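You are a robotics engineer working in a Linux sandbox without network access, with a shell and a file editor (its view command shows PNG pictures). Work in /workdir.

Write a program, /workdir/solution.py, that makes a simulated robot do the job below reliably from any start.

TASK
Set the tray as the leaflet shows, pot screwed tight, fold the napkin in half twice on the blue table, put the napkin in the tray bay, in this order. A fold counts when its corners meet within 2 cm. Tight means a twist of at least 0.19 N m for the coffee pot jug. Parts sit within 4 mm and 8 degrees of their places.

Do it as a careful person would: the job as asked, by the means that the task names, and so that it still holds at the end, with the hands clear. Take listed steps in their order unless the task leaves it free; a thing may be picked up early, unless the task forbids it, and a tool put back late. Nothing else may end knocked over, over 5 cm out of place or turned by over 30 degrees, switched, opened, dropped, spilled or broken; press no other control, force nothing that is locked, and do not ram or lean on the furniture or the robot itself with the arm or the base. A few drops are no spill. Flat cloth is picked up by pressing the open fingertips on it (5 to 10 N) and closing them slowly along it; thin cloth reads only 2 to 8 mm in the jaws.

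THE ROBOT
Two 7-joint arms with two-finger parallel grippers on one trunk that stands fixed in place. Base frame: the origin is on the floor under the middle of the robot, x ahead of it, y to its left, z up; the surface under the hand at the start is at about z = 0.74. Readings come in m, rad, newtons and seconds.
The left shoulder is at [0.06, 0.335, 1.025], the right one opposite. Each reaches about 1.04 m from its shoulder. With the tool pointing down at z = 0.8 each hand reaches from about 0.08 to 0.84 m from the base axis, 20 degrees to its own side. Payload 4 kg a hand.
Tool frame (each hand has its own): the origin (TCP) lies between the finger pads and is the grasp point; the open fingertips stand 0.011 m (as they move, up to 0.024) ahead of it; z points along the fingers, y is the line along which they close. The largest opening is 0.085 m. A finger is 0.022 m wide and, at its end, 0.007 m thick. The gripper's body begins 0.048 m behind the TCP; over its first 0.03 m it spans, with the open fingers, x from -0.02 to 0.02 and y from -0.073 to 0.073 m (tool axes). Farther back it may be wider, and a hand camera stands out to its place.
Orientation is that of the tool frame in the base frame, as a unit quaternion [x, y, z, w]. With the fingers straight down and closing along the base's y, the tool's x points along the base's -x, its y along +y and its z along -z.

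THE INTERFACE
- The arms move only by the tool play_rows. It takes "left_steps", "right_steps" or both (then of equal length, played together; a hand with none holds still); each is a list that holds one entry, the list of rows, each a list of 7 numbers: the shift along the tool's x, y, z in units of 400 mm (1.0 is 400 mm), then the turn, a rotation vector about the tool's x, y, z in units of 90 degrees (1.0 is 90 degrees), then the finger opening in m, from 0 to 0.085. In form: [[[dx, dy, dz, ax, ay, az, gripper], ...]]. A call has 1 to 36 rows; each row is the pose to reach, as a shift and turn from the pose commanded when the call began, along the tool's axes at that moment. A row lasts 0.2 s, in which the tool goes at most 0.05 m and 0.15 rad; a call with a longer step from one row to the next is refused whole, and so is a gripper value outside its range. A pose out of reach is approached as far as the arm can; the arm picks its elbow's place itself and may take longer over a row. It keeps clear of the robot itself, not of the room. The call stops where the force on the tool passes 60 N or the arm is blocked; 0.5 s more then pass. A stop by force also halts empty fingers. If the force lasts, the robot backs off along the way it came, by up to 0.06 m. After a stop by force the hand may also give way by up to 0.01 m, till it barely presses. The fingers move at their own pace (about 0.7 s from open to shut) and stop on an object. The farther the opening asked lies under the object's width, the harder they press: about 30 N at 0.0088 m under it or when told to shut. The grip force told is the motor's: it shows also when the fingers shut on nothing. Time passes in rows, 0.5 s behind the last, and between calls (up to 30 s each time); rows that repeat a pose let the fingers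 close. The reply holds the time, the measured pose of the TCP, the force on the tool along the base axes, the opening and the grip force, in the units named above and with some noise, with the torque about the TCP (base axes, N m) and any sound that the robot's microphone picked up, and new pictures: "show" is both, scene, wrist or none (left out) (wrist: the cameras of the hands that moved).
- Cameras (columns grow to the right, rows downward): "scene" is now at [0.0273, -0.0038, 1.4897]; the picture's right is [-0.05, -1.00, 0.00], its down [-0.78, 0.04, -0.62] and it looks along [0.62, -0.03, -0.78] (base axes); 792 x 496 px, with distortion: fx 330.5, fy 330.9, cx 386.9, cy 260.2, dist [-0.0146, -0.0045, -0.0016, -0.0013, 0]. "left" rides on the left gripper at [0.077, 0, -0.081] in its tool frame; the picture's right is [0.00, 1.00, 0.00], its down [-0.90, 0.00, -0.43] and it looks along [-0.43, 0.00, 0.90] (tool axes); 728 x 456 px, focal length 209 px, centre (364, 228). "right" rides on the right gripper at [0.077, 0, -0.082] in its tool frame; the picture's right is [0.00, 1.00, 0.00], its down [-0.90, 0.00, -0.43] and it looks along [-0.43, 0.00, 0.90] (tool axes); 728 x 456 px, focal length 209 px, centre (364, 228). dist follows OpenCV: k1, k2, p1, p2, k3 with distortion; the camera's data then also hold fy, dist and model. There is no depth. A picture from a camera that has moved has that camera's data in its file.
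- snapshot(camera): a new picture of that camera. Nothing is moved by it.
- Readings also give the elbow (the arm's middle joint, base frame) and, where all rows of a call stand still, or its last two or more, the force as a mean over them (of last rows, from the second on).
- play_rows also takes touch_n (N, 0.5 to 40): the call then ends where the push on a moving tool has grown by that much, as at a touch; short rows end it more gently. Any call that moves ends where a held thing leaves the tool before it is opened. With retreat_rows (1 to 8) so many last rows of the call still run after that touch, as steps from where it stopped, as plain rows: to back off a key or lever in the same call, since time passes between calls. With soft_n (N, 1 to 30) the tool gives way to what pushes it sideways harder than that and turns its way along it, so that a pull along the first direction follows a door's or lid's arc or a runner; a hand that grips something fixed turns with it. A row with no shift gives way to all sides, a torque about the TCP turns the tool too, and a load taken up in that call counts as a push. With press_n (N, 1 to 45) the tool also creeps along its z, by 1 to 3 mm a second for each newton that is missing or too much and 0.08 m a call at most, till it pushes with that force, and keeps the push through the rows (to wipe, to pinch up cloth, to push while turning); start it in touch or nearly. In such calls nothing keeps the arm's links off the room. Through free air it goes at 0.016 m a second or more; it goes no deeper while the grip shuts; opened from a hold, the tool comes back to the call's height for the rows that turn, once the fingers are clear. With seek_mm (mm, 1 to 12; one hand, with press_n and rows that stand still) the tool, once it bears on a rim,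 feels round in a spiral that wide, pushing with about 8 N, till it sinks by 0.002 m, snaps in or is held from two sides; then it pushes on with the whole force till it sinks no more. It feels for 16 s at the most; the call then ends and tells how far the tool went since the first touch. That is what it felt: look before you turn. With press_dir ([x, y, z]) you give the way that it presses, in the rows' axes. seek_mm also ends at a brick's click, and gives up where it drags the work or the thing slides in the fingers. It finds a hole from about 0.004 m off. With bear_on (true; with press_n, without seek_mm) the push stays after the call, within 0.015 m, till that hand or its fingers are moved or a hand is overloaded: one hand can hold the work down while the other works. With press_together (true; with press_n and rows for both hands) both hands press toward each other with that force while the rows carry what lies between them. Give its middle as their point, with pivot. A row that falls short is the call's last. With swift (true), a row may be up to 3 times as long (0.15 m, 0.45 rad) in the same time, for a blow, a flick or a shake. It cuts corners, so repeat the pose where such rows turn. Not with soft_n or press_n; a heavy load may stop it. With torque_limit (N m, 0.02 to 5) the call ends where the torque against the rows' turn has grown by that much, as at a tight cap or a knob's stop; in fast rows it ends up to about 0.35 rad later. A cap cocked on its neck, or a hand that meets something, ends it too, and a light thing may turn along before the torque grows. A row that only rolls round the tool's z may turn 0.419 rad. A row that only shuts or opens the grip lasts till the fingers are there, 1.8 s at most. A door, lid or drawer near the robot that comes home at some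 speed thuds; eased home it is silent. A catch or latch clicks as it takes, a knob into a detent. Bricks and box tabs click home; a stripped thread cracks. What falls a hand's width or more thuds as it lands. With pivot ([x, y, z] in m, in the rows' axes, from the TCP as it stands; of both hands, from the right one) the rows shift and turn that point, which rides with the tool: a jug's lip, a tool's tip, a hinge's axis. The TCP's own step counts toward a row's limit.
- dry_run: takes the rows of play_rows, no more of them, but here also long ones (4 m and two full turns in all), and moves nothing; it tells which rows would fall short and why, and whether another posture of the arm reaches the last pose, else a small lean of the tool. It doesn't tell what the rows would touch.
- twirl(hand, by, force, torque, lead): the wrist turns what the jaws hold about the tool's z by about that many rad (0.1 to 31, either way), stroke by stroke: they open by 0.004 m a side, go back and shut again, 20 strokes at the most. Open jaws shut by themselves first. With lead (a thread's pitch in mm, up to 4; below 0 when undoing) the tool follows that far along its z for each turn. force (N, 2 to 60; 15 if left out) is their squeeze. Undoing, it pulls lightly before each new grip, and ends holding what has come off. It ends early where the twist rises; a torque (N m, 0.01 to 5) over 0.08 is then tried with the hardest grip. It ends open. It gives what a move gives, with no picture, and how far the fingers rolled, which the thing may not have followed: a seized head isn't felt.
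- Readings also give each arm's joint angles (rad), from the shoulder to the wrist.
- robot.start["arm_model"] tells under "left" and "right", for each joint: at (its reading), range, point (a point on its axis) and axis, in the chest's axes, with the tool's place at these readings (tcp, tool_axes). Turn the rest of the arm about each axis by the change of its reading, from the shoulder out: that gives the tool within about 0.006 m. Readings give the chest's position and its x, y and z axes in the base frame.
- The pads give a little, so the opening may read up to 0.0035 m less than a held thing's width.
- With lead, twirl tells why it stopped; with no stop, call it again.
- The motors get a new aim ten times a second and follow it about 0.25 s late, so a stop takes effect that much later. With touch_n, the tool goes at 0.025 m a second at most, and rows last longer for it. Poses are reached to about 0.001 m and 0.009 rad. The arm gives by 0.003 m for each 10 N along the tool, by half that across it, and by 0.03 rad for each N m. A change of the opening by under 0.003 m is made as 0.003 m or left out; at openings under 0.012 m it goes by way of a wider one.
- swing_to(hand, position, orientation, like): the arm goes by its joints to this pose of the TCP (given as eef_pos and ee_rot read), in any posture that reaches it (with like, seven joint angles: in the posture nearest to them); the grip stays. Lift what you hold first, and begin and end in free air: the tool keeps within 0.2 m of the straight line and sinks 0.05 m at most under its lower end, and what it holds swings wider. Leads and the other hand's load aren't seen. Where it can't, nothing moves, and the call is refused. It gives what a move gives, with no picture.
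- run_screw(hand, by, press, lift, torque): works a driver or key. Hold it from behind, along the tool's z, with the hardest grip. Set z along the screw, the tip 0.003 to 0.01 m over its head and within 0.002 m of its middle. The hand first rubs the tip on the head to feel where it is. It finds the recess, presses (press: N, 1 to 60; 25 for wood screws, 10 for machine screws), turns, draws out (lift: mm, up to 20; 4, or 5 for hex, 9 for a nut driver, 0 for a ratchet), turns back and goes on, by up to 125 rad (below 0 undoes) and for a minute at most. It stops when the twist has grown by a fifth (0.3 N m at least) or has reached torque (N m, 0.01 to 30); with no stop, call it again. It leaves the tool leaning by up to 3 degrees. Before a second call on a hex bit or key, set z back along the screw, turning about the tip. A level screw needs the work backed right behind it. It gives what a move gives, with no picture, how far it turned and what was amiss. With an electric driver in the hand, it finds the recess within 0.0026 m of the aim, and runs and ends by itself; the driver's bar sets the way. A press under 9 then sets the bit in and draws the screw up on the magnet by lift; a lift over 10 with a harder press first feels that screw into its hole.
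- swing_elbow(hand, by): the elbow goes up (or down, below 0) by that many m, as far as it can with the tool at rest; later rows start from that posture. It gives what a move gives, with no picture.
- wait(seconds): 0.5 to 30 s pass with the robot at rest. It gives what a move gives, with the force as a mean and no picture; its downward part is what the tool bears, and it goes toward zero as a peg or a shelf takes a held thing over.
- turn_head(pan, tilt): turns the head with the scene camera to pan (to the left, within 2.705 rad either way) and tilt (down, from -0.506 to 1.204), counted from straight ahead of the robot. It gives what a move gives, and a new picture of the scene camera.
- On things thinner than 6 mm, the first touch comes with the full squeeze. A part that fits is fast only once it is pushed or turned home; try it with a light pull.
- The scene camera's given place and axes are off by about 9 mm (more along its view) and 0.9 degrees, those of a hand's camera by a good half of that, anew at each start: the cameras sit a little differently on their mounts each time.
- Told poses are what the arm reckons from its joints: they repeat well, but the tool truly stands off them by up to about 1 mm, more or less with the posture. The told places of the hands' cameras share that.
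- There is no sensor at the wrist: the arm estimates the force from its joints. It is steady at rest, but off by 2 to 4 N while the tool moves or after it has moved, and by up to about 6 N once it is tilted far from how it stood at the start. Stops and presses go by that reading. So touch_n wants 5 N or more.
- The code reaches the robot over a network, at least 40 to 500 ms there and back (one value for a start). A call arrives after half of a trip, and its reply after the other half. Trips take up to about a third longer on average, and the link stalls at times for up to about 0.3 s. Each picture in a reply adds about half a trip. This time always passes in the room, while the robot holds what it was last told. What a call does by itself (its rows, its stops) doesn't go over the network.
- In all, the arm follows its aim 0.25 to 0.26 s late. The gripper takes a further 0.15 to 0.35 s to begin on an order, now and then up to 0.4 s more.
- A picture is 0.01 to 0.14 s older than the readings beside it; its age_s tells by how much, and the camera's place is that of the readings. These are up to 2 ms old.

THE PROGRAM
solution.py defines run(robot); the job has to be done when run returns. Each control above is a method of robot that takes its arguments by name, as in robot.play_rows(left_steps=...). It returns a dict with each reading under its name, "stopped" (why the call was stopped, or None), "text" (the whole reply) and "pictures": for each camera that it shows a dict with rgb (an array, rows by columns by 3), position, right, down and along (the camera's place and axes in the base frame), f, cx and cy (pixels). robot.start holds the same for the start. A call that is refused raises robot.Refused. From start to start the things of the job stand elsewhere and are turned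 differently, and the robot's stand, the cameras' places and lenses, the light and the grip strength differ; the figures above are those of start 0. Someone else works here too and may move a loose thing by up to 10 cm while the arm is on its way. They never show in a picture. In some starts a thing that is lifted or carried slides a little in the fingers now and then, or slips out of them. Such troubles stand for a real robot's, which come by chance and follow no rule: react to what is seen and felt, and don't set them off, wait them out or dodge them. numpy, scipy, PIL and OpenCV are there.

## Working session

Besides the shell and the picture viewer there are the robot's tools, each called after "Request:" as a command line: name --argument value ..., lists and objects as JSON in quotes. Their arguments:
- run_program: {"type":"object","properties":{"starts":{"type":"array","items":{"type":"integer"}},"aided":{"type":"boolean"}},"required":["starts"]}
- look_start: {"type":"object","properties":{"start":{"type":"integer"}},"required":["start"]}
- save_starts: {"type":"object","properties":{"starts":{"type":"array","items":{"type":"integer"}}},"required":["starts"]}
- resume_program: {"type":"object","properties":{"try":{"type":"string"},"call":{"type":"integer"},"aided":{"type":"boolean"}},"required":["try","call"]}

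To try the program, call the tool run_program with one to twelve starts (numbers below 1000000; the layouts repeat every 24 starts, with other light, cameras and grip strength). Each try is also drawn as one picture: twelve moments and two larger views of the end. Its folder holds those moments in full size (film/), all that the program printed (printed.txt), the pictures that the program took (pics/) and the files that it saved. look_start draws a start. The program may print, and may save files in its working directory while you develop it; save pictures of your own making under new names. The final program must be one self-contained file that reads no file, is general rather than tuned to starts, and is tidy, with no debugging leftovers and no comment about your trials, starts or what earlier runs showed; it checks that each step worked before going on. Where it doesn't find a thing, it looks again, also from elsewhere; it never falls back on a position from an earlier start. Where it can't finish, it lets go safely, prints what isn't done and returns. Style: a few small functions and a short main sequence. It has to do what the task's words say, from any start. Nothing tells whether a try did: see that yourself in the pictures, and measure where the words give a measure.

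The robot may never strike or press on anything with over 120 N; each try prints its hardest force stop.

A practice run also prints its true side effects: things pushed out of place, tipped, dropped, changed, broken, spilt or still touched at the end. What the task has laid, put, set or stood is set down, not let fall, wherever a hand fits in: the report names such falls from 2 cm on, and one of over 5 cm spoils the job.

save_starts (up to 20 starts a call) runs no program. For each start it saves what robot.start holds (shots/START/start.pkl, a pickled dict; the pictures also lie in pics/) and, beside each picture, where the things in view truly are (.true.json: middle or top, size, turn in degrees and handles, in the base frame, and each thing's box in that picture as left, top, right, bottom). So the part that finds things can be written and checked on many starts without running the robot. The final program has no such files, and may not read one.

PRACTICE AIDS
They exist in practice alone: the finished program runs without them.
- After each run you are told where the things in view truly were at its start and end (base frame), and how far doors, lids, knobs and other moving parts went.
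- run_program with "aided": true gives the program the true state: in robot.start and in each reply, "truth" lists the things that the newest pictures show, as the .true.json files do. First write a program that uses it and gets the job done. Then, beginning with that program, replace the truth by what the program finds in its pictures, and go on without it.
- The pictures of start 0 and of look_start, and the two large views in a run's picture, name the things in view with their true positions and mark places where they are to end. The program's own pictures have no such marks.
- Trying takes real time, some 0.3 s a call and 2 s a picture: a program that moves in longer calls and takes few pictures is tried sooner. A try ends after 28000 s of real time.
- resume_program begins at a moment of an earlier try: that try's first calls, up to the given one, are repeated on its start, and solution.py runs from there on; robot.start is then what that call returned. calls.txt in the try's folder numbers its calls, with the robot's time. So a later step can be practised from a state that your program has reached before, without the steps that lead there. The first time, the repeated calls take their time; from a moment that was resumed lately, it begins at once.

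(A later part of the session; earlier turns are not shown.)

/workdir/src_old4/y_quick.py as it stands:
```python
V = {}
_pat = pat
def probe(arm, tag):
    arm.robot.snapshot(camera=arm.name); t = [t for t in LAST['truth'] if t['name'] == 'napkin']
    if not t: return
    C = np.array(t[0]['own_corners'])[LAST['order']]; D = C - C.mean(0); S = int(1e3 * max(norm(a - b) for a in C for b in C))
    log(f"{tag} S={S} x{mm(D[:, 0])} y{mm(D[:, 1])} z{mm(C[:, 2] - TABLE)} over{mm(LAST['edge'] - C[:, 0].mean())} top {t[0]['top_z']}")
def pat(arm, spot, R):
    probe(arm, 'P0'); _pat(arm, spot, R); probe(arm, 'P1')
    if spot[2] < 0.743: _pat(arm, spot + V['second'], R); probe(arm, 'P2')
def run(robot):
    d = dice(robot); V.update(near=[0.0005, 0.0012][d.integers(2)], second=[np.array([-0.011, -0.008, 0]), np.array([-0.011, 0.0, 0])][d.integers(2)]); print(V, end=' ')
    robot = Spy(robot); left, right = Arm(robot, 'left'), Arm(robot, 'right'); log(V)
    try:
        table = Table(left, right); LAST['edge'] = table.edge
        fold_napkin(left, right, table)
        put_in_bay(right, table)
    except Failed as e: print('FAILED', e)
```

```bash
cd /workdir && cat src/g_napkin.py
```

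```text
# ---------------------------------------------------------------- the napkin

def napkin_corners(views, middle, height):
    """The far left, near left, near right and far right corners of the napkin's outline; None if it does not show."""
    cells = lattice(level(middle, TABLE + height), (0.36, 0.36, 0), 0.0015)[:, :, 0]
    yellow = np.any([(tints @ [0.3, -1, -1] > 0.25) & (tints[..., 2] < -0.5)
                     for tints in (view.tints(cells) for view in views)], 0)
    cloth = cells[largest_patch(ndimage.binary_closing(ndimage.binary_opening(yellow), np.ones((13, 13))))]
    if len(cloth) < 3000:
        return None
    heading = wrap(np.radians(cv2.minAreaRect(np.float32(cloth[:, :2]))[2]), np.pi / 2)
    corners = []
    for ways in toward(heading + np.pi / 2 * np.add.outer(range(4), [0, 1])):
        spans = cloth @ ways.T
        near = abs(spans - spans[spans.sum(1).argmax()]).max(1) < 0.025
        corners.append((spans[near].max(0) + 0.0005) @ ways)
    return np.array(corners)


def find_napkin(arms, middle, height=0.002):
    """The napkin's corners as these hands see them, from where they are or else from farther off."""
    for _ in range(3):
        corners = napkin_corners([View(arm) for arm in arms], middle, height)
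        if corners is not None:
            return corners
        move({arm: [(arm.p + 0.05 * UP - 0.03 * X, arm.R, arm.grip)] for arm in arms})
    raise Failed("the napkin is not to be seen")


def by_tips(tips, axes, grips):
    """The tool's poses that put its fingertips at these places, with the same or as many axes and openings."""
    tips = np.reshape(tips, (-1, 3))
    axes, grips = np.broadcast_to(axes, (len(tips), 3, 3)), np.broadcast_to(grips, len(tips))
    return [(tip - R[:, 2] * tip_reach(grip), R, grip) for tip, R, grip in zip(tips, axes, grips)]


def slide_napkin(arm, table, corners, goal):
    """Presses the open fingertips on the flat napkin and draws it to the goal, square to the table."""
    middle, yaw = corners.mean(0), bearing(corners[0] + corners[3] - corners[1] - corners[2])
    lead = 0.11 * unit(goal - middle)
    R = facing(wrap(bearing(lead) + 0.8, np.pi) - 0.8, 0)
    travel(arm, *by_tips(middle + lead + 0.79 * UP, R, OPEN)[0], table.posts())
    arm.go(arm.p - (arm.tip[2] - 0.745) * UP, step=0.02)
    move({arm: [(arm.p, arm.R, OPEN)] * 3}, press_n=5)
    shares = line(0, 1, 30)
    spins = turn(-yaw * np.outer(shares, UP))
    tips = middle + np.outer(shares, goal - middle) + spins @ (arm.tip - middle)
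    move({arm: by_tips(tips, spins @ arm.R, OPEN)}, press_n=5)
    arm.go(arm.p + 0.05 * UP)


def pinch(spots):
    """Pinches up flat cloth with both hands at once. True if both hold it."""
    for rises in ([0.035], [0.022, 0.012, 0.003, 0.001, 0]):
        move({arm: by_tips(spot + np.outer(np.add(rises, 0.742 + 0.011 * abs(R[2, 0])), UP), R, 0.042)
              for arm, (spot, R) in spots.items()})
    widths = [0.042] * 3 + [*line(0.042, 0.012, 9)] + [0.0] * 2
    move({arm: [(arm.p, arm.R, width) for width in widths] for arm in spots}, press_n=7)
    log('pinch', np.array([arm.width for arm in spots]))
    return all(0.001 < arm.width < 0.007 for arm in spots)


def hoist(arms, shift, spin, count):
    """Lifts held cloth, straight up at first."""
    shares = line(0, 1, count)[:, None]
    move({arm: by_tips(arm.tip + shift * shares ** [2, 2, 1], turn(spin * shares) @ arm.R, 0) for arm in arms})


def lay(arms, way, hang, floor, last):
    """Lays down cloth that hangs so far from the hands, drawing it out along the way, to the height `last`."""
    first = arms[0].tip[2] - floor
    curve = np.r_[line([0, first], [0.01, hang + 0.008], 2), line([0.01, hang + 0.008], [0.055, hang - 0.016], 5),
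                  line([0.055, hang - 0.016], [sweep_of(hang, last), last], 12)]
    move({arm: by_tips(level(arm.tip, floor) + curve @ [way, UP], arm.R, 0) for arm in arms})


def sweep_of(hang, last):
    """How far the hands go along the table while they lay down cloth that hangs so far."""
    return 0.055 + 1.12 * (hang - 0.016 - last)


def let_go(arms, opening=0.024):
    """Opens the fingers a little and draws them off the cloth."""
    poses = {}
    for arm in arms:
        back = arm.tip - 0.035 * arm.R[:, 2]
        tips = [*[arm.tip] * 4, *line(arm.tip, back, 3), back + 0.06 * UP - 0.03 * X]
        poses[arm] = by_tips(tips, arm.R, [0.012, 0.018] + [opening] * 6)
    move(poses)


def sideways(heading, side, lean=0.6):
    """Tool axes with the fingers tipped toward the heading, one under the other, and the camera to that side."""
    return frame(toward(heading + side * np.pi / 2), lean * toward(heading))


def scoop(arm, edge, y, heading, side, layers):
    """Grips all the layers of cloth that hang over the table's edge at this y, with one finger under them."""
    way, R = toward(heading), sideways(heading, side)
    across = R[:, 1] * np.sign(R[2, 1])
    under = np.array([edge - 0.002 - 0.011 * abs(way[1]), y, TABLE])
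    out, low, high, half = under - 0.045 * way, -0.03 * UP, 0.005 * UP, across * OPEN / 2
    move({arm: by_tips(out + 0.02 * UP + half, R, OPEN)})
    for further in (0.002, 0.007, 0.012):
        bite = under + high + (0.002 * layers + further) * way
        tips = np.r_[line(arm.tip - half, out + low, 3), line(out + low, under + low, 3),
                     line(under + low, under + high, 5), line(under + high, bite, 3)]
        move({arm: by_tips(tips + half, R, OPEN)})
        widths = np.r_[np.linspace(0.075, 0.012, 8), 0, 0]
        move({arm: by_tips(bite + np.outer([OPEN, *widths[:-1]], across / 2), R, widths)})
        log('scooped', np.array([arm.width]))
        if 0.0007 * layers < arm.width < 0.008:
            return
        widths = line(0.003, OPEN, 8)
        move({arm: by_tips(bite + np.outer(widths, across / 2), R, widths) + by_tips(under + high + half, R, OPEN)})
    raise Failed("the napkin's corners could not be gripped")


def pat(arm, spot, R):
    """Presses the folded napkin flat near its corners, lightly and with closed fingertips."""
    move({arm: by_tips([spot + 0.06 * UP, spot + 0.02 * UP], R, 0)})
    move({arm: by_tips(spot + 0.003 * UP, R, 0)}, step=0.006)
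    arm.go(press_n=4)
    log('pat', arm.tip - spot, arm.force)
    arm.go(arm.p + 0.04 * UP, step=0.01)


def check_size(corners, depth, width, what):
    sides = norm(corners - np.roll(corners, -1, 0))
    if abs(sides - [depth, width] * 2).max() > 0.035:
        raise Failed(what)


def flip(ends):
    """Turns the held end of the strip over, each hand rolling half a turn on its way to its end (tip, axes)."""
    rows, poses = np.arange(1, 37)[:, None], {}
    marks = [0, 3, 12, 25, 28, 34, 36]
    roll, gone = np.interp(rows, [0, 25], [0, np.pi]), np.interp(rows, marks, [0, 0.07, 0.24, 0.45, 0.62, 0.96, 1])
    rise = np.interp(rows, marks, [0, 0.04, 0.075, 0.095, 0.095, 0.02, 0])
    for arm, (tip, R) in ends.items():
        axis = arm.R[:, 2] * np.sign(arm.R[0, 2])
        rest = turn_between(turn(np.pi * axis) @ arm.R, R)
        tips = arm.tip + (tip - arm.tip) * gone + rise * UP - arm.side * 0.008 * np.sin(roll) * X
        poses[arm] = by_tips(tips, turn(rest * gone) @ turn(roll * axis) @ arm.R, 0)
    return move(poses, swivel=0.149)


def edge_pinches(left, right, corners):
    """Where and how the hands pinch the middles of the napkin's left and right edges."""
    a, b = corners[:2].mean(0), corners[2:].mean(0)
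    along = unit(a - b)
    near = 0.0012 * np.cross(UP, along)
    return {left: (a - 0.016 * along + near, frame(-along, 0 * X)),
            right: (b + 0.016 * along + near, frame(along, 0.2 * along))}


def take_napkin(left, right, table, goal):
    """Pinches the flat napkin at both ends of its middle line, first drawing it nearer if need be."""
    corners = table.napkin
    for arm, place in ((left, [0.5, 0.4, 1.02]), (right, [0.48, -0.08, 1.02])):
        travel(arm, np.array(place), facing(-0.8 * arm.side, 0.1), OPEN, table.posts())
        arm.swing(arm.p, facing(-1.5 * arm.side, 0.1), POSTURE[:6] + [0.8])
    for _ in range(6):
        corners = find_napkin([left, right], corners.mean(0)); check('flat', corners)
        spots = edge_pinches(left, right, corners)
        hovers = {arm: by_tips(spot + 0.87 * UP, R, 0.042) for arm, (spot, R) in spots.items()}
        poses = [(arm, p - drop * UP, R) for arm, [(p, R, _)] in hovers.items() for drop in (0, 0.11)]
        if not all(arm.reaches(p, R) and clearances(p + hand_points(0.042) @ R.T, table.posts()).min() > 0.008
                   for arm, p, R in poses):
            slide_napkin(left, table, corners, goal)
            left.go(level(goal, 1.0) + 0.15 * Y, frame(-Y, 0 * X))
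            continue
        for arm, [pose] in hovers.items():
            travel(arm, *pose, table.posts())
        corners = find_napkin([left, right], corners.mean(0)); check('hover', corners)
        if pinch(edge_pinches(left, right, corners)):
            return
        let_go([left, right], 0.042)
    raise Failed("the napkin could not be pinched up")


def fold_first(left, right, spine):
    """Lifts the napkin by its middle line and lays it down doubled, with the fold's middle at `spine`."""
    arms, span = (left, right), left.tip - right.tip
    hoist(arms, 0.1 * UP - 0.03 * X, 0 * X, 5)
    square = turn(0.15 * Y) @ turn((np.pi / 2 - bearing(span)) * UP)
    start = spine - sweep_of(0.129, 0.008) * X + 0.912 * UP
    move({arm: by_tips(start + arm.side * norm(span) / 2 * Y, square @ arm.R, 0) for arm in arms}, step=0.025)
    lay(arms, X, 0.129, TABLE, 0.008)
    let_go([right])
    move({left: by_tips(left.tip, frame(-Y, -0.5 * X), 0)}, swivel=0.08)


def fold_second(left, right, table, spine):
    """Turns the strip's left end over onto its right end: the left hand has the fold, the right takes the corners."""
    ends = []
    for aside in (-0.205, 0.065):
        right.go(level(spine, 0.88) - 0.115 * X + aside * Y, frame(Y, 0.25 * Y))
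        ends.append(find_napkin([right], spine, 0.001))
    _, held, lying, _ = corners = np.r_[ends[1][:2], ends[0][2:]]; check('strip', corners)
    check_size(corners, 0.14, 0.303, "the napkin's first fold has gone awry")
    # The nearer the table's edge, the more the hand must come in aslant to keep the arm off the trunk.
    slant = np.interp(table.edge, [0.37, 0.455], [0.25, 0.03])
    right.swing(level(spine, 0.87) - 0.16 * X, sideways(slant, -1), like=[0.7, 1.1, -0.9, 1.5, 1.7, 1.1, 2.7])
    scoop(right, table.edge, held[1] - 0.017, slant, -1, 2)
    across = unit(held - lying)
    ahead, heading = np.cross(across, UP), 2 * bearing(across) - np.pi - slant

    def mirrored(tip, further, beyond, height):
        way = 2 * (tip - (held + lying) / 2) @ across + beyond
        return level(tip - way * across + further * ahead, TABLE + height)

    flip({left: (mirrored(left.tip, 0.001, 0.005, 0.016), frame(across, -0.25 * ahead)),
          right: (mirrored(right.tip, 0.005, -0.001, 0.014), sideways(heading, 1))})
    log('flipped', np.array([left.width, right.width]))
    aside = [*[right.tip] * 4, *line(right.tip, right.tip - 0.035 * across + 0.003 * UP, 5)]
    move({left: by_tips([left.tip] * 9, left.R, [0.012, 0.018] + [0.024] * 7), right: by_tips(aside, right.R, 0.012)})
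    let_go([left, right])
    left.go(np.array([0.55, 0.4, 0.95]))
    pat(right, np.array([table.edge + 0.018, lying[1] + 0.025, TABLE]), frame(Y, 0 * X))
    right.go(level(lying, 0.92) + 0.05 * X, frame(Y, 0.25 * Y))
    corners = find_napkin([right], lying); check('square', corners)
    check_size(corners, 0.145, 0.145, "the napkin's second fold has gone awry")
    return corners


def put_in_bay(arm, table):
    """Takes the folded napkin by its four corners and lays it in the tray's bay."""
    corners = table.napkin
    heading = bearing(corners[0] - corners[2])
    way, bay = toward(heading), level(table.bay())
    arm.swing(corners[2] - 0.02 * way + 0.86 * UP, sideways(heading, 1), like=[0.1, 1.25, -1.2, 2.3, 2.2, 1.2, -0.3])
    scoop(arm, table.edge, corners[2, 1] + 0.018, heading, 1, 4)
    hoist([arm], 0.27 * UP + 0.12 * way, 0.18 * np.cross(UP, way), 14)
    way, R = toward(table.heading + np.pi / 4), sideways(table.heading + np.pi / 4, 1, 0.42)
    start = bay + (sweep_of(0.19, 0.014) - 0.073) * way + 0.97 * UP
    move({arm: by_tips([table.edge + 0.04, bay[1], 1.0], R, 0)}, step=0.03)
    move({arm: by_tips(start, R, 0)}, step=0.02)
    lay([arm], -way, 0.19, TRAY_FLOOR, 0.014)
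    let_go([arm], 0.03)
    pat(arm, table.bay() - 0.07 * way, facing(0, 0.1))
    arm.go(bay - 0.07 * X + 0.95 * UP, facing(0, 0.2), OPEN)
    corners = find_napkin([arm], bay, 0.014); check('bay', corners, bay)
    if abs((corners - bay) @ turn(table.heading * UP)).max() > 0.11:
        raise Failed("the napkin does not lie within the bay")


def fold_napkin(left, right, table):
    """Folds the napkin twice, so that its corners end just over the table's front edge."""
    spine = np.array([table.edge + 0.114, max(table.tray[1] + 0.36, 0.16), 0])
    take_napkin(left, right, table, spine + 0.06 * X + 0.01 * Y)
    fold_first(left, right, spine)
    table.napkin = fold_second(left, right, table, spine)
```

```bash
cd /workdir && cat src/y_exp.py && cat dev/exp.sh && cat dev/t12.py dev/t13.py && cat src/y_quick.py
```

```text
V = {}
def truth(arm):
    for cam in (arm.name, 'scene'):
        arm.robot.snapshot(camera=cam); t = [t for t in LAST['truth'] if t['name'] == 'napkin']
        if t: return t[0]
def probe(arm, tag):
    t = truth(arm)
    if not t: return
    C = np.array(t['own_corners'])
    open('probe.txt', 'a').write(json.dumps(dict(tag=tag, C=C.tolist(), box=t['corners'], top=t['top_z'], order=[2, 1, 0, 3], edge=LAST['edge'], tips=[a.tip.tolist() for a in ARMS], w=[a.width for a in ARMS], V={k: np.array(v).tolist() for k, v in V.items()})) + '\n')
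    return C
def spy_on(name, before=False):
    f = globals()[name]
    def g(*a, **k):
        if before: probe(ARMS[1], name + '0')
        r = f(*a, **k); probe(ARMS[1], name); return r
    globals()[name] = g
class Table:
    def __init__(s, robot):
        T = {t['name']: t for t in robot.start['truth']}
        c = T['tray bay']['top']; s.tray = np.array([c[0], c[1] + 0.082, TRAY_FLOOR]); s.edge = c[0] - 0.2655; s.heading = 0.0
        s.napkin = np.array(T['napkin']['own_corners'])[[3, 0, 1, 2]] * [1, 1, 0]
        s.p = np.array([(*t['centre'][:2], 0.04, t['centre'][2] + t['size'][2] / 2) for t in T.values() if t['name'] in TRUE.values()])
    def posts(s): return s.p
    def bay(s): return s.tray - 0.082 * Y
def find_napkin(arms, middle, height=0):
    t = truth(arms[0]); C = np.array(t['own_corners']) * [1, 1, 0]
    if t['lies_open'] > 0.9: return C[[3, 0, 1, 2]]
    c = np.array([C[:, 0].mean() - 0.002, (C[:, 1].mean() + C[:, 1].min()) / 2, 0]); return c + 0.145 * np.array([X + Y, Y, 0 * X, X])
def check(*a): pass

def scoop(arm, edge, y, heading, side, layers):
    way, R = toward(heading), sideways(heading, side)
    across = R[:, 1] * np.sign(R[2, 1])
    under = np.array([edge - 0.002 - 0.011 * abs(way[1]), y, TABLE])
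    out, low, high, half = under - 0.045 * way, -0.03 * UP, 0.005 * UP, across * OPEN / 2
    move({arm: by_tips(out + 0.02 * UP + half, R, OPEN)})
    for further in (0.002, 0.007, 0.012):
        bite = under + high + (0.002 * layers + further + (V['adv'] - 0.006) * (layers == 2)) * way
        tips = np.r_[line(arm.tip - half, out + low, 3), line(out + low, under + low, 3),
                     line(under + low, under + high, 5), line(under + high, bite, 3)]
        move({arm: by_tips(tips + half, R, OPEN)})
        widths = np.r_[np.linspace(0.075, 0.012, 8), 0, 0]
        move({arm: by_tips(bite + np.outer([OPEN, *widths[:-1]], across / 2), R, widths)})
        log('scooped', np.array([arm.width]))
        if 0.0007 * layers < arm.width < 0.008:
            return
        print('regrip', end=' ')
        widths = line(0.003, OPEN, 8)
        move({arm: by_tips(bite + np.outer(widths, across / 2), R, widths) + by_tips(under + high + half, R, OPEN)})
    raise Failed("the napkin's corners could not be gripped")

def flip(ends):
    n = V['n']; rows, poses = np.arange(1, n + 1)[:, None] * 36 / n, {}
    roll, gone, rise = (np.interp(rows, *V[k]) for k in ('roll', 'gone', 'rise')); roll = roll * np.pi
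    for arm, (tip, R) in ends.items():
        axis = arm.R[:, 2] * np.sign(arm.R[0, 2])
        rest = turn_between(turn(np.pi * axis) @ arm.R, R)
        tips = arm.tip + (tip - arm.tip) * gone + rise * UP - arm.side * V['slack'] * np.sin(roll) * X
        poses[arm] = by_tips(tips, turn(rest * gone) @ turn(roll * axis) @ arm.R, 0)
    cuts = [0, *V['stops'], n]
    for a, b in zip(cuts, cuts[1:]):
        move({arm: p[a:b] for arm, p in poses.items()}, swivel=0.149)
        if V['stops']: probe(ARMS[1], 'row%d' % b); ARMS[0].robot.snapshot(camera='left')

def fold_second(left, right, table, spine):
    slant = np.interp(table.edge, [0.37, 0.455], [0.25, 0.03])
    right.go(level(spine, 0.88) - 0.115 * X + 0.065 * Y, frame(Y, 0.25 * Y))
    right.swing(level(spine, 0.87) - 0.16 * X, sideways(slant, -1), like=[0.7, 1.1, -0.9, 1.5, 1.7, 1.1, 2.7])
    C = probe(right, 'scoop0'); held, lying = level(C[[0, 3]].mean(0)) + [-0.001, 0.0015, 0], level(C[1:3].mean(0)) + [0.001, -0.001, 0]
    scoop(right, table.edge, held[1] - V['inset'], slant, -1, 2)
    across = unit(held - lying)
    ahead, heading = np.cross(across, UP), 2 * bearing(across) - np.pi - slant
    def mirrored(tip, further, beyond, height):
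        way = 2 * (tip - (held + lying) / 2) @ across + beyond
        return level(tip - way * across + further * ahead, TABLE + height)
    lean = np.interp(table.edge, [0.355, 0.455], [0.6, V['lean']])
    flip({left: (mirrored(left.tip, *V['L']), frame(across, -0.25 * ahead)),
          right: (mirrored(right.tip, *V['R']), sideways(heading if V['head'] is None else V['head'], 1, lean))})
    goal = {a: (a.tip.copy(), a.R.copy()) for a in (left, right)}
    base = C[1:3].mean(0)
    for k in V['again']:
        C = probe(right, 'look'); shift = level(C[1:3].mean(0) - base)
        way = np.array([[0, 0]] + BACK + PROF[k]) / 1000
        curve = np.concatenate([line(a, b, max(1, int(round(norm(b - a) / 0.018)))) for a, b in zip(way, way[1:])])
        move({a: by_tips(tip + shift * np.minimum(line(0, 2, len(curve)), 1)[:, None] + curve @ [across, UP], R, 0) for a, (tip, R) in goal.items()})
    if V['again']: probe(right, 'look')
    dx, dy, dz, w, anchor, hold = V['ex']
    up = right.R[:, 1] * np.sign(right.R[2, 1])
    start = right.tip + anchor * (w - 0.012) / 2 * up
    end = start + dx * ahead + dy * across + dz * UP
    opens = [*line(right.tip, start, 4), start]
    aside = [*opens, *line(start, end, V['en'])]
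    ws = [*line(0.012, w, 4)] + [w] * (len(aside) - 4) if w > 0.012 else w
    paths = {right: by_tips(aside, right.R, ws)}
    if not hold: paths[left] = by_tips([left.tip] * len(aside), left.R, [0.012, 0.018] + [0.024] * (len(aside) - 2))
    move(paths); log('exit', right.width)
    if hold:
        probe(right, 'out'); right.go(right.p - 0.01 * X + 0.06 * UP); let_go([left])
    else: let_go([left, right], max(w, 0.024))
    left.go(np.array([0.55, 0.4, 0.95]))
    pat(right, np.array([table.edge + V['pat'][0], lying[1] + V['pat'][1], TABLE]), frame(Y, 0 * X))
    return find_napkin([right], lying)

BACK = [[35, 35], [100, 75], [170, 75]]
PROF = [[[148, 95], [102, 95], [11, 20], [5, 10], [0, 0]],
        [[102, 80], [20, 14], [8, 3], [0, 0]],
        [[135, 100], [95, 100], [45, 40], [18, 6], [8, 0], [0, 0]],
        [[140, 110], [110, 115], [70, 75], [25, 15], [10, 3], [0, 0]]]
M = [0, 3, 12, 25, 28, 34, 36]
V.update(again=[], ex=[0, -0.035, 0.003, 0.012, 0, 0], en=5, pat=[0.018, 0.025], head=None, inplane=0, adv=0.006, inset=0.017, lean=0.6, w=0.012, L=[0.001, 0.005, 0.016], R=[0.005, -0.001, 0.014], bay=0, n=36, stops=[], pin=None, slack=0.008,
         roll=([0, 25], [0, 1]), gone=(M, [0, 0.07, 0.24, 0.45, 0.62, 0.96, 1]), rise=(M, [0, 0.04, 0.075, 0.095, 0.095, 0.02, 0]))
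for _n in ('let_go', 'flip', 'pat', 'scoop'): spy_on(_n)
ARMS = []
def run(robot):
    d = dice(robot); pick = lambda *a: a[d.integers(len(a))]
    exec(PLAN, dict(V=V, M=M, pick=pick, apex=lambda a: (M, [0, 0.04, min(a - 0.01, 0.075), a, a, 0.017, 0])))
    robot = Spy(robot); left, right = Arm(robot, 'left'), Arm(robot, 'right'); log(V); ARMS.extend([left, right])
    try:
        table = Table(robot); LAST['edge'] = table.edge
        right.unwind(); fold_napkin(left, right, table)
        if V.get('bay'): right.go(right.p + 0.1 * UP); put_in_bay(right, table)
    except Failed as e: print('FAILED', e)
#!/bin/bash
cd /workdir; ./build.sh y_exp; echo "PLAN = '''$1'''" >> solution.py; python -c "import solution"
import sys, json, glob, numpy as np
def load(runs):
  X=[];Y=[];T=[];N=[]
  for r in runs:
    for d in sorted(glob.glob(f'runs/{r}_*')):
      try: P=[json.loads(l) for l in open(d+'/probe.txt')]
      except Exception: continue
      F=[p for p in P if p['tag'] in ('flip','look')]; s=[p for p in P if p['tag']=='scoop']; q=[p for p in P if p['tag']=='pat']
      if not F or not q: continue
      if np.ptp(q[-1]['C'],axis=0).max()>0.1: continue
      p=F[-1]; C=np.array(p['C'])*1000; m=C[1:3].mean(0); b=np.array(s[0]['C'])[1:3].mean(0)*1000
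      cr=np.array(p['box'])[:,1].max()*1000; tip=np.array(p['tips'][1])*1000; t0=np.array(s[0]['tips'][1])*1000
      held=(C[0]+C[3])/2-m
      X.append([t0[1]-b[1]-(cr-m[1])-(cr-tip[1]),held[0],held[1],m[0]-p['edge']*1000]); T.append(np.array(q[0]['C'])*1000); Y.append(np.array(q[-1]['C'])*1000); N.append(d[5:8]+' '+d[-4:])
  return map(np.array,(X,T,Y,N))
if __name__=='__main__':
  X,T,Y,N=load(sys.argv[1:]); print(len(X),X.mean(0).round(1),X.std(0).round(1)); print(np.corrcoef(X.T).round(2))
  A=np.c_[np.ones(len(X)),X[:,:3]-X[:,:3].mean(0)]
  for n,Z in (('table',T),):
    for c in (0,3):
      for ax in (0,1):
        y=Z[:,c,ax]-Z[:,1:3,ax].mean(1); k=np.linalg.lstsq(A,y,rcond=None)[0]
        print(n,'c%d'%c,'xy'[ax],'sd %.1f res %.1f'%(y.std(),(y-A@k).std()),'const slack heldx heldy',k.round(2), 'sd low/high slack %.1f %.1f'%((y-A@k)[X[:,0]<31].std(),(y-A@k)[X[:,0]>=31].std()))
import sys; sys.path.insert(0,'dev')
from t12 import *
def S(C): return np.linalg.norm(C[...,:,None,:]-C[...,None,:,:],axis=-1).max((-1,-2))
X,T,Y,N=load(sys.argv[1:])
for i in np.argsort(X[:,0]):
    m=Y[i,1:3].mean(0); print(N[i],'slack %2.0f held %3.0f %3.0f  table %2.0f bay %2.0f'%(*X[i,:3],S(T[i]),S(Y[i])),(Y[i,0]-m).round()[:2],(Y[i,3]-m).round()[:2])
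V = {}
def probe(arm, tag):
    t = []
    for cam in (arm.name, 'scene'):
        arm.robot.snapshot(camera=cam); t = [t for t in LAST['truth'] if t['name'] == 'napkin']
        if t: break
    if not t: return
    C = np.array(t[0]['own_corners'])
    open('probe.txt', 'a').write(json.dumps(dict(tag=tag, C=C.tolist(), box=t[0]['corners'], top=t[0]['top_z'], order=LAST.get('order'), edge=LAST['edge'], tips=[a.tip.tolist() for a in ARMS], w=[a.width for a in ARMS], V={k: np.array(v).tolist() for k, v in V.items()})) + '\n')
def spy_on(name, before=False):
    f = globals()[name]
    def g(*a, **k):
        if before: probe(ARMS[1], name + '0')
        r = f(*a, **k); probe(ARMS[1], name); return r
    globals()[name] = g
for _n in ('pinch', 'lay', 'let_go', 'flip', 'pat'): spy_on(_n)
spy_on('scoop', True)
ARMS = []
def run(robot):
    d = dice(robot)
    robot = Spy(robot); left, right = Arm(robot, 'left'), Arm(robot, 'right'); log(V); ARMS.extend([left, right])
    try:
        table = Table(left, right); LAST['edge'] = table.edge
        fold_napkin(left, right, table)
        put_in_bay(right, table)
    except Failed as e: print('FAILED', e)
```

```bash
cd /workdir && sed -n 1,140p src/d_view.py
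```

```text
# ---------------------------------------------------------------- pictures

def lattice(middle, reach, step):
    """Evenly spaced points that lie within `reach` of the middle along each axis."""
    counts = np.floor(np.divide(reach, step) + 1e-6)
    axes = np.meshgrid(*(np.arange(-count, count + 1) for count in counts), indexing="ij")
    return middle + np.stack(axes, -1) * step


def sample(image, pixels):
    """The image's values at pixels of any layout."""
    flat = np.float32(pixels).reshape(-1, 2)
    rows = np.resize(flat, (len(flat) // 1024 + 1, 1024, 2))
    values = cv2.remap(image, rows, None, cv2.INTER_LINEAR).reshape(-1, *image.shape[2:])
    return np.float32(values[:len(flat)].reshape(*pixels.shape[:-1], *image.shape[2:]))


def edges_of(rgb, grey):
    """Edges as complex numbers with twice their direction and a size near 1 along their crests."""
    logs = cv2.GaussianBlur(np.log(rgb + np.float32(25)), (0, 0), 0.9)
    shade, edges, strength = (1 - grey) * logs.mean(2), 0, 0
    for layer in cv2.split(logs):
        slope = cv2.Sobel(layer - shade, -1, 1, 0, scale=0.125) + 1j * cv2.Sobel(layer - shade, -1, 0, 1, scale=0.125)
        edges, strength = edges + slope ** 2, strength + abs(slope) ** 2
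    return edges / (cv2.dilate(strength, np.ones((5, 5))) + (0.006 * (1 + grey)) ** 2)


class View:
    """A picture from a hand's camera, doubled in size."""

    def __init__(self, arm):
        picture = arm.robot.snapshot(camera=arm.name)["pictures"][arm.name]
        self.arm, self.p, self.R, self.width = arm, arm.p, arm.R, arm.width
        self.lens = np.array([[picture["f"], 0, picture["cx"] - 0.5],
                              [0, picture["f"], picture["cy"] - 0.5], [0, 0, 0.5]]) + np.outer([0.25, 0.25, 0], UP)
        self.told_eye = np.array(picture["position"])
        self.told_axes = Rotation.from_matrix(np.column_stack([picture[k] for k in ("right", "down", "along")]))
        self.rgb = cv2.resize(picture["rgb"], None, fx=2, fy=2, interpolation=cv2.INTER_CUBIC)[:760]
        logs = np.log(self.rgb[:520:4, ::4].reshape(-1, 3) + 10.0)
        blueness = np.where(logs[:, 2] > 4.2, logs[:, 2] - logs[:, 0], -1)
        self.table, self.known_edges = np.median(logs[blueness >= np.quantile(blueness, 0.8)], 0), {}
        self.mask_fingers()

    def mask_fingers(self):
        """Marks the pixels that the hand's own fingers do not hide."""
        self.clear = np.ones(self.rgb.shape[:2], np.uint8)
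        for box in hand_boxes(self.width)[:4]:
            for half in (1, -1):
                corners = np.reshape(np.meshgrid(*box), (3, -1)).T * [1, half, 1]
                cv2.fillConvexPoly(self.clear, cv2.convexHull(np.int32(self.pixels(self.p + corners @ self.R.T))), 0)
        self.clear = cv2.erode(self.clear, np.ones((9, 9)), borderValue=0)

    def camera(self):
        """The camera's place and its matrix from directions to pixels, set right by what is known of its mount."""
        twist = turn(self.R @ self.arm.twist)
        eye = self.p + twist @ (self.told_eye - self.p + self.R @ self.arm.shift)
        return eye, self.lens @ (twist @ self.told_axes.as_matrix()).T

    def pixels(self, points):
        eye, matrix = self.camera()
        seen = (points - eye) @ matrix.T
        return seen[..., :2] / np.maximum(seen[..., 2:], 0.003)

    def edges(self, grey):
        """The picture's edges, packed into two layers of bytes."""
        if grey not in self.known_edges:
            self.known_edges[grey] = np.uint8(128.5 + 127 * edges_of(self.rgb, grey)[..., None].view(np.float32))
        return self.known_edges[grey]

    def tints(self, points):
        """Brightness, redness and blueness at the points, as logs against the table's; NaN where hidden."""
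        pixels = self.pixels(points)
        tints = (np.log(sample(self.rgb, pixels) + 10) - self.table) @ [[1 / 3, 1, 0], [1 / 3, -1, -1], [1 / 3, 0, 1]]
        return np.where(sample(self.clear, pixels)[..., None] > 0, np.float32(tints), np.nan)

    def rays(self, pixels):
        return unit(np.c_[pixels, np.ones(len(pixels))] @ np.linalg.inv(self.camera()[1]).T)


def rate(views, strokes, grey=1.0):
    """How well sets of short strokes (set, stroke, end, xyz) lie on edges in the views, from 0 to 1."""
    total, seen = 0.0, 0.15 * strokes.shape[1]
    for view in views:
        pixels = view.pixels(strokes)
        way, clear = (pixels[:, :, 1] - pixels[:, :, 0]) @ [1, -1j], sample(view.clear, pixels[:, :, 0])
        edges = (sample(view.edges(grey), pixels[:, :, 0]) - 128) @ [1, 1j] / 127
        total -= (clear * (edges * way ** 2).real / (abs(way) ** 2 + 1e-12)).sum(1)
        seen += clear.sum(1)
    return total / seen


def climb(merit, guesses, spread):
    """The best-rated point near the best of the guesses, and its rating."""
    dice = np.random.default_rng(0)
    marks = np.concatenate([merit(guesses[first:first + 200]) for first in range(0, len(guesses), 200)])
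    for scale in 0.72 ** np.arange(7):
        best = np.argsort(-marks)[:10]
        tries = guesses[best].repeat(15, 0) + dice.normal(size=(15 * len(best), len(spread))) * spread * scale
        guesses, marks = np.r_[guesses[best], tries], np.r_[marks[best], merit(tries)]
    return guesses[marks.argmax()], marks.max()


def strokes_along(corners, count):
    """Short strokes along the lines from corner to corner."""
    starts, ends = np.array(corners[:-1])[:, None, None], np.array(corners[1:])[:, None, None]
    shares = (np.arange(count)[:, None, None] + [[0.5], [0.52]]) / count
    return np.concatenate(starts + shares * (ends - starts))


def fit_pads(views, reach):
    """Shifts the camera on its mount till the finger pads lie where the pictures show them."""
    view = copy.copy(views[0])
    view.clear = np.ones_like(view.clear)
    view.known_edges = {1: sum(np.float32(other.edges(1)) for other in views) / len(views)}
    pad = np.r_[strokes_along([(10.7, 44, -26), (10.7, 49.8, -26)], 8),
                strokes_along([(10.7, 49.8, -24), (10.7, 49.8, 8.3), (10.7, 43.1, 8.3), (-11.3, 43.1, 8.3),
                               (-11.3, 43.1, -24)], 12)] / 1000
    pads = view.p + np.r_[pad, pad * [1, -1, 1]] @ view.R.T
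    shift, _ = climb(lambda shifts: rate([view], pads - (shifts @ view.R.T)[:, None, None]),
                     lattice(0, [reach] * 3, [0.001, 0.001, 0.002]).reshape(-1, 3), [0.001] * 3)
    view.arm.shift = view.arm.shift + shift
    for view in views:
        view.mask_fingers()


def shared_spots(views):
    """For each pair of views, the pixels of spots on the table that both show."""
    sift, spots, pairs = cv2.SIFT_create(2000, contrastThreshold=0.008), [], []
    cells = lattice(level(np.mean([view.p for view in views], 0), TABLE) + 0.12 * X, (0.39, 0.45, 0), 0.0015)[:, :, 0]
    for view in views:
        pixels = view.pixels(cells)
        clear = cv2.erode(np.uint8(sample(view.clear, pixels)), np.ones((9, 9)))
        keys, looks = sift.detectAndCompute(np.uint8(sample(view.rgb, pixels).mean(2)), clear)
        places = cv2.KeyPoint_convert(keys) - 0.25
        found = view.pixels(cells[0, 0] + 0.0015 * places @ [Y, X])
        for other, other_places, other_found, other_looks in spots:
            near = np.uint8(distance.cdist(places, other_places) < 24)
            alike = [two[0] for two in cv2.BFMatcher().knnMatch(looks, other_looks, k=2, mask=near)
                     if len(two) == 2 and two[0].distance < 0.7 * two[1].distance]
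            pairs.append((view, found[[m.queryIdx for m in alike]], other, other_found[[m.trainIdx for m in alike]]))
```

```bash
cd /workdir && python dev/t13.py 059 064 069 065 073 074 075 | head -70; python dev/u0.py 059 064 069 065 075 | head -3
```

```text
073 1219 slack 10 held   4  28  table 13 bay 17 [-8. -4.] [-7. 12.]
065 1205 slack 10 held  11  14  table 17 bay 17 [-2. -0.] [4. 8.]
059 1171 slack 12 held  11  14  table 14 bay 18 [ -6. -10.] [-1.  8.]
073 1205 slack 13 held  -1  12  table 27 bay 26 [  8. -20.] [2. 5.]
075 1253 slack 13 held  14  36  table 23 bay 23 [-2. 12.] [ 0. 18.]
073 1253 slack 15 held  12  28  table 15 bay 14 [-6. -3.] [4. 5.]
069 1205 slack 17 held   3  21  table 24 bay 20 [-11.  15.] [0. 7.]
059 2021 slack 18 held  11  16  table 14 bay 10 [-8. -2.] [-3.  2.]
073 1251 slack 19 held  12  13  table 17 bay 12 [ 0. -2.] [6. 2.]
073 1229 slack 20 held   6  17  table 14 bay 17 [  3. -16.] [3. 1.]
075 1205 slack 20 held  12  16  table 14 bay 14 [1. 4.] [6. 4.]
069 1253 slack 20 held  15   9  table 18 bay 18 [  2. -10.] [10.  4.]
073 1203 slack 20 held   8  14  table 13 bay 12 [-9.  6.] [-4.  2.]
075 1203 slack 21 held  15  12  table 19 bay 19 [-6.  2.] [4. 6.]
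069 1219 slack 21 held  14  16  table 16 bay 14 [-6.  4.] [-1.  1.]
074 1234 slack 21 held  12  12  table 14 bay 13 [ 2. -1.] [ 6. -4.]
069 1258 slack 22 held  12  10  table 14 bay 12 [-4.  2.] [ 6. -4.]
069 1210 slack 22 held  13  16  table 13 bay 17 [ -4. -12.] [-0.  1.]
065 1234 slack 22 held  15   8  table 16 bay 16 [-0.  6.] [12. -1.]
069 1275 slack 22 held  18  11  table 19 bay 13 [-6.  2.] [4. 2.]
069 1251 slack 22 held  18  11  table 13 bay 10 [-6. -2.] [ 4. -1.]
074 1227 slack 23 held  16  20  table 26 bay 27 [ 13. -22.] [ 6. -6.]
075 1218 slack 23 held  13  18  table 22 bay 22 [-10.  14.] [ 4. 10.]
073 1210 slack 23 held   6  20  table 19 bay 22 [  1. -16.] [-4.  5.]
073 1234 slack 23 held   3  12  table 18 bay 11 [-2. -1.] [ 2. -2.]
064 1210 slack 25 held  12  18  table 12 bay 17 [-1. -9.] [1. 7.]
064 1229 slack 26 held  18   8  table 17 bay 18 [-0. -3.] [ 10. -11.]
059 2019 slack 26 held  14   8  table 14 bay 12 [-7. -4.] [ 2. -2.]
074 1210 slack 26 held  18  22  table 26 bay 21 [  6. -18.] [ 9. -8.]
074 1219 slack 27 held  14  12  table 19 bay 16 [ 6. -4.] [10. -4.]
069 1234 slack 28 held  15  14  table 16 bay 13 [-6. -0.] [ 6. -4.]
059 1162 slack 28 held  16  18  table 15 bay 12 [-9.  5.] [-2.  2.]
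069 1203 slack 29 held  17  11  table 14 bay 13 [-8.  0.] [ 3. -2.]
059 2034 slack 29 held  14   4  table 18 bay 14 [-11.  -0.] [-2. -4.]
074 1218 slack 29 held  20  10  table 21 bay 23 [10. -6.] [18. -2.]
059 2035 slack 30 held  15  10  table 18 bay 16 [-1.  1.] [10. -4.]
073 1243 slack 30 held   0  24  table 15 bay 20 [ -8. -13.] [-6.  4.]
074 1243 slack 30 held  15  10  table 25 bay 18 [ 2. -2.] [ 12. -10.]
075 1243 slack 31 held  14  15  table 37 bay 37 [-21.   4.] [-12.   2.]
064 1234 slack 31 held  18   9  table 19 bay 13 [3. 2.] [ 8. -4.]
075 1229 slack 32 held   6   4  table 32 bay 32 [-11. -10.] [ -4. -14.]
064 1227 slack 32 held  20   7  table 24 bay 21 [  0. -20.] [-6. -0.]
074 1205 slack 32 held   6  14  table 12 bay 10 [-6.  4.] [ 0. -1.]
073 1227 slack 32 held  10  12  table 20 bay 23 [  8. -18.] [-3.  2.]
065 1227 slack 33 held  21   9  table 22 bay 22 [-4. -6.] [10. -8.]
075 1234 slack 33 held  16  17  table 18 bay 18 [-4. 12.] [ 8. -2.]
074 1203 slack 33 held  15   7  table 23 bay 17 [-2. -4.] [ 11. -12.]
075 1219 slack 33 held  14  14  table 47 bay 47 [-10.  -6.] [-2. -7.]
064 1219 slack 34 held  18   8  table 17 bay 11 [-6. -1.] [ 4. -3.]
064 1205 slack 34 held  11  16  table 15 bay 16 [-12.   2.] [-6. -3.]
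074 1253 slack 34 held  16  15  table 22 bay 20 [6. 3.] [16. -9.]
059 2050 slack 34 held  10  22  table 16 bay 19 [-14.   8.] [-13.  10.]
073 1258 slack 35 held   8  12  table 12 bay 10 [ 2. -2.] [ 4. -6.]
069 1229 slack 35 held  16  10  table 21 bay 23 [ 6. -3.] [ 12. -18.]
064 1203 slack 35 held  14   0  table 16 bay 14 [-6. -3.] [  6. -12.]
074 1251 slack 37 held  12  16  table 17 bay 17 [ 2. 14.] [ 5. -0.]
069 1227 slack 37 held  16  13  table 23 bay 28 [ -7. -24.] [ -2. -14.]
074 1258 slack 37 held  12  12  table 31 bay 40 [ 14. -34.] [ 14. -16.]
065 1219 slack 39 held  14  14  table 20 bay 20 [  3. -17.] [ 4. -6.]
073 1218 slack 39 held  12  13  table 27 bay 27 [  2. -25.] [  8. -17.]
075 1227 slack 39 held   6   2  table 59 bay 59 [-28. -13.] [-22. -11.]
069 1243 slack 39 held  14  14  table 31 bay 30 [ -6. -28.] [-6. -6.]
064 1218 slack 39 held  14  17  table 15 bay 18 [-14.   4.] [-7. -1.]
059 2026 slack 40 held  16  12  table 22 bay 26 [ 16. -10.] [-6. -0.]
075 1210 slack 56 held  14 -60  table 127 bay 127 [-20. -72.] [-14. -78.]
92
{'position': [0.3681, 0.1115, 0.8412], 'right': [0.8107, -0.1454, 0.5672], 'down': [-0.3995, -0.8455, 0.3543], 'along': [0.428, -0.5138, -0.7435], 'f': 208.6, 'cx': 364.0, 'cy': 228.0, 'age_s': 0.047}
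```

View /workdir/v/m.png

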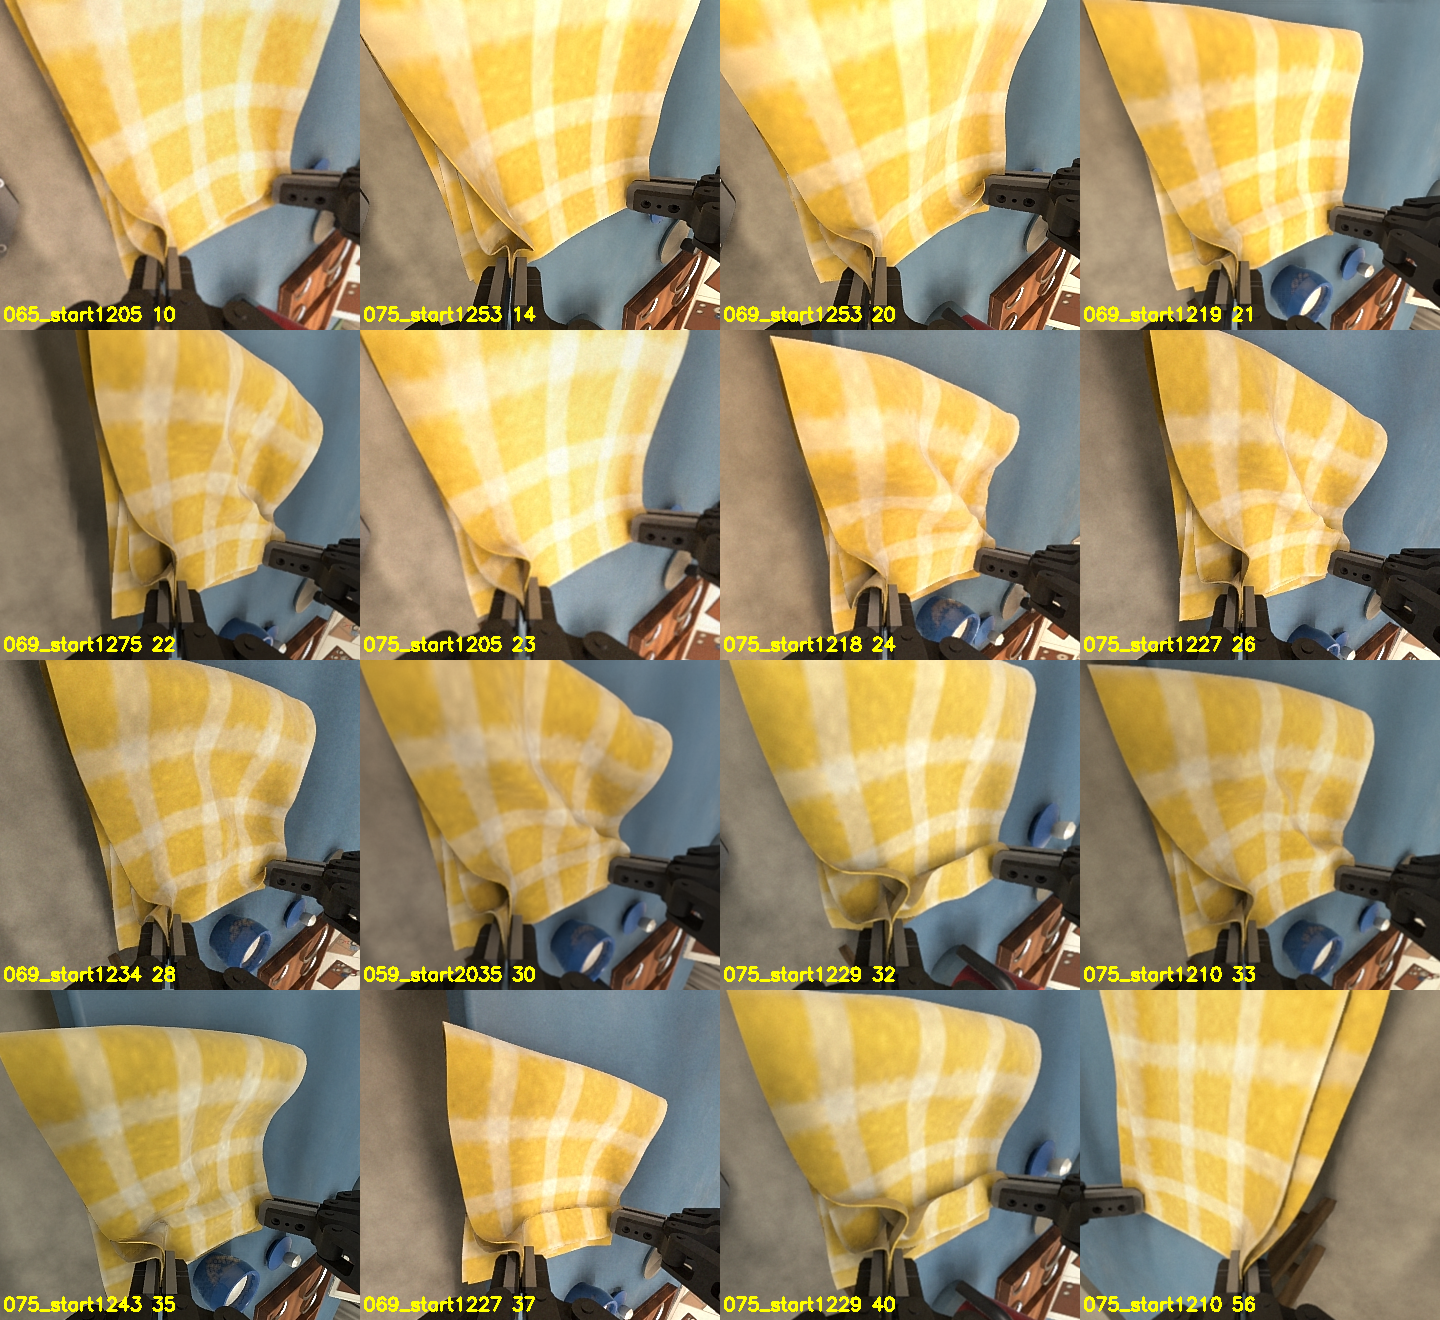

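```bash
cd /workdir && cat dev/t11.py dev/t6.py; python dev/t11.py 059 064 065 069 073 074 2>&1 | tail -70; python dev/t6.py 075 | head -70
```

```text
import sys, json, glob, numpy as np, collections
G=collections.defaultdict(list)
for r in sys.argv[1:]:
  for d in sorted(glob.glob(f'runs/{r}_*')):
    try: P=[json.loads(l) for l in open(d+'/probe.txt')]
    except Exception: continue
    F=[p for p in P if p['tag']=='flip']; s=[p for p in P if p['tag']=='scoop']
    if not F or not s: continue
    p=F[0]; C=np.array(p['C'])*1000; m=C[1:3].mean(0); b=np.array(s[0]['C'])[1:3].mean(0)*1000; V=p.get('V',{})
    cr=np.array(p['box'])[:,1].max()*1000; tip=np.array(p['tips'][1])*1000; t0=np.array(s[0]['tips'][1])*1000
    have=t0[1]-b[1]; used=(cr-m[1])+(cr-tip[1])
    key=' '.join(f"{k}={np.round(np.array(V[k][1] if k in('rise','roll','gone') else V[k],float)*(1 if k in ('lean','roll','gone','n') else 1000),2 if k in('lean','roll','gone') else 0).tolist()}".replace('.0,',',').replace(' ','') for k in ('rise','R','L','adv','lean')+tuple(k for k in('roll','gone','n','slack') if r>'075') if k in V)
    G[r+' '+key].append((have-used,m[1]-b[1],m[0]-b[0]))
for k,v in G.items():
    v=np.array(v); print(k,'\n     slack %.1f+-%.1f'%(v[:,0].mean(),v[:,0].std()),np.sort(v[:,0]).round().astype(int),'slide y %.1f+-%.1f x %.1f+-%.1f'%(v[:,1].mean(),v[:,1].std(),v[:,2].mean(),v[:,2].std()))
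import sys, json, glob, numpy as np
for d in sorted(glob.glob(f'runs/{sys.argv[1]}_*')):
    P=[json.loads(l) for l in open(d+'/probe.txt')]
    prev=[p for p in P if p['tag']=='scoop'][0]; b=np.array(prev['C'])[1:3].mean(0)*1000
    s=d[-4:]
    for k,p in zip(['F']+P[0]['V']['again'],[p for p in P if p['tag']=='look']):
        C=np.array(p['C'])*1000; m=C[1:3].mean(0)
        s+=' | P%s len%4.0f (%3.0f %3.0f %3.0f)'%(k,np.array(p['box'])[:,1].max()*1000-m[1],*(m-b)); b=m
    print(s)
059  
     slack 27.2+-8.2 [12 18 26 28 29 30 34 40] slide y -1.3+-5.9 x -3.3+-2.0
064  
     slack 32.0+-4.4 [25 26 31 32 34 34 35 39] slide y 0.9+-4.8 x -3.4+-2.1
065 rise=[0,40,75,95,95,20,0.0] R=[5,-1,14.0] L=[1,5,16.0] adv=6.0 lean=0.6 
     slack 25.9+-10.7 [10 22 33 39] slide y 2.2+-3.0 x -4.2+-1.7
069 rise=[0,40,72,88,87,17,0.0] R=[4,-1,19.0] L=[1,5,16.0] adv=6.0 lean=0.6 
     slack 27.2+-7.3 [20 21 22 22 29 37 39] slide y 0.5+-2.9 x -3.1+-1.6
069 rise=[0,40,72,88,87,17,0.0] R=[4,-1,14.0] L=[1,5,16.0] adv=6.0 lean=0.6 
     slack 24.9+-6.2 [17 22 22 28 35] slide y 0.6+-4.6 x -2.5+-1.9
073 rise=[0,40,74,84,84,17,0.0] R=[-3,-1,14.0] L=[-6,5,16.0] adv=6.0 lean=0.6 
     slack 21.4+-7.2 [10 15 19 20 23 30 32] slide y -4.7+-7.4 x -1.5+-2.0
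073 rise=[0,40,74,84,84,17,0.0] R=[-3,-1,14.0] L=[1,5,16.0] adv=6.0 lean=0.6 
     slack 25.8+-9.7 [13 20 23 35 39] slide y -0.6+-1.8 x -2.1+-0.9
074 rise=[0,40,66,76,76,17,0.0] R=[4,-1,14.0] L=[1,5,16.0] adv=6.0 lean=0.6 
     slack 30.0+-4.7 [23 26 27 30 33 34 37] slide y -2.1+-4.4 x -2.7+-1.8
074 rise=[0,40,74,84,84,17,0.0] R=[4,-1,14.0] L=[1,5,16.0] adv=6.0 lean=0.6 
     slack 31.1+-5.5 [21 29 32 35 37] slide y -0.1+-3.9 x -2.4+-2.3
1203 | PF len 133 ( -4   6   4) | P2 len 145 ( -2  -9  -2) | P1 len 144 (  0  -4  -1) | P1 len 142 (  0  -0   2) | P1 len 142 (  0  -2  -0) | P3 len 140 (  0   4   2)
1205 | PF len 138 ( -2   3   2) | P0 len 140 (  0   0  -1) | P0 len 141 (  0   0   0) | P2 len 140 (  0   2   0) | P3 len 138 (  0   2   0) | P0 len 142 (  0   1   0)
1210 | PF len 133 ( -4   4   4) | P3 len 134 ( -9  12   0) | P3 len 128 (  1  12 -21) | P2 len 126 (  4  20 -19) | P1 len 113 ( -4  38 -15) | P0 len  87 (  0  74 -29)
1218 | PF len 139 ( -2   0   3) | P0 len 138 (  0   4  -0) | P0 len 140 (  0   2   0) | P1 len 145 (  2 -10  -1) | P1 len 142 (  0  -8   0) | P3 len 143 (  0  -4  -0)
1219 | PF len 140 ( -2  -4   1) | P3 len 150 ( -2 -16  -0) | P2 len 150 ( -4 -15   0) | P0 len 133 (  8   6 -21) | P1 len 130 ( -7   6   0) | P1 len 136 ( -2  -2  -0)
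1227 | PF len 136 ( -4   6   4) | P3 len 137 ( -6   6  -0) | P1 len 138 (  2   2 -19) | P0 len 123 ( -2  18  -0) | P1 len 130 ( -8   8  -2) | P3 len 127 ( 10  12 -20)
1229 | PF len 131 ( -4   1   5) | P0 len 132 ( -2   0  -0) | P2 len 142 ( -2 -14  -0) | P3 len 140 ( -4 -10   0) | P3 len 136 ( -1  -8 -10) | P0 len 131 (  6  11  -8)
1234 | PF len 137 ( -3   3   3) | P0 len 138 ( -2   2   0) | P3 len 146 (  2  -9  -1) | P2 len 148 (  2 -14   0) | P3 len 146 (  2  -8   0) | P3 len 136 ( -4  -1  -0)
1243 | PF len 140 (  0  -6   0) | P2 len 141 ( -4 -14   0) | P3 len 138 ( -1 -12  -1) | P0 len 133 ( -6   4   2) | P2 len 142 ( -1 -10   0) | P2 len 138 ( -2  -3  -0)
1253 | PF len 142 ( -5   6   4) | P2 len 145 ( 12  -1   4) | P3 len 139 (  2  11   0) | P1 len 145 (  2   2   0) | P1 len 144 (  0   0   0) | P2 len 148 (  3  -6   0)
```

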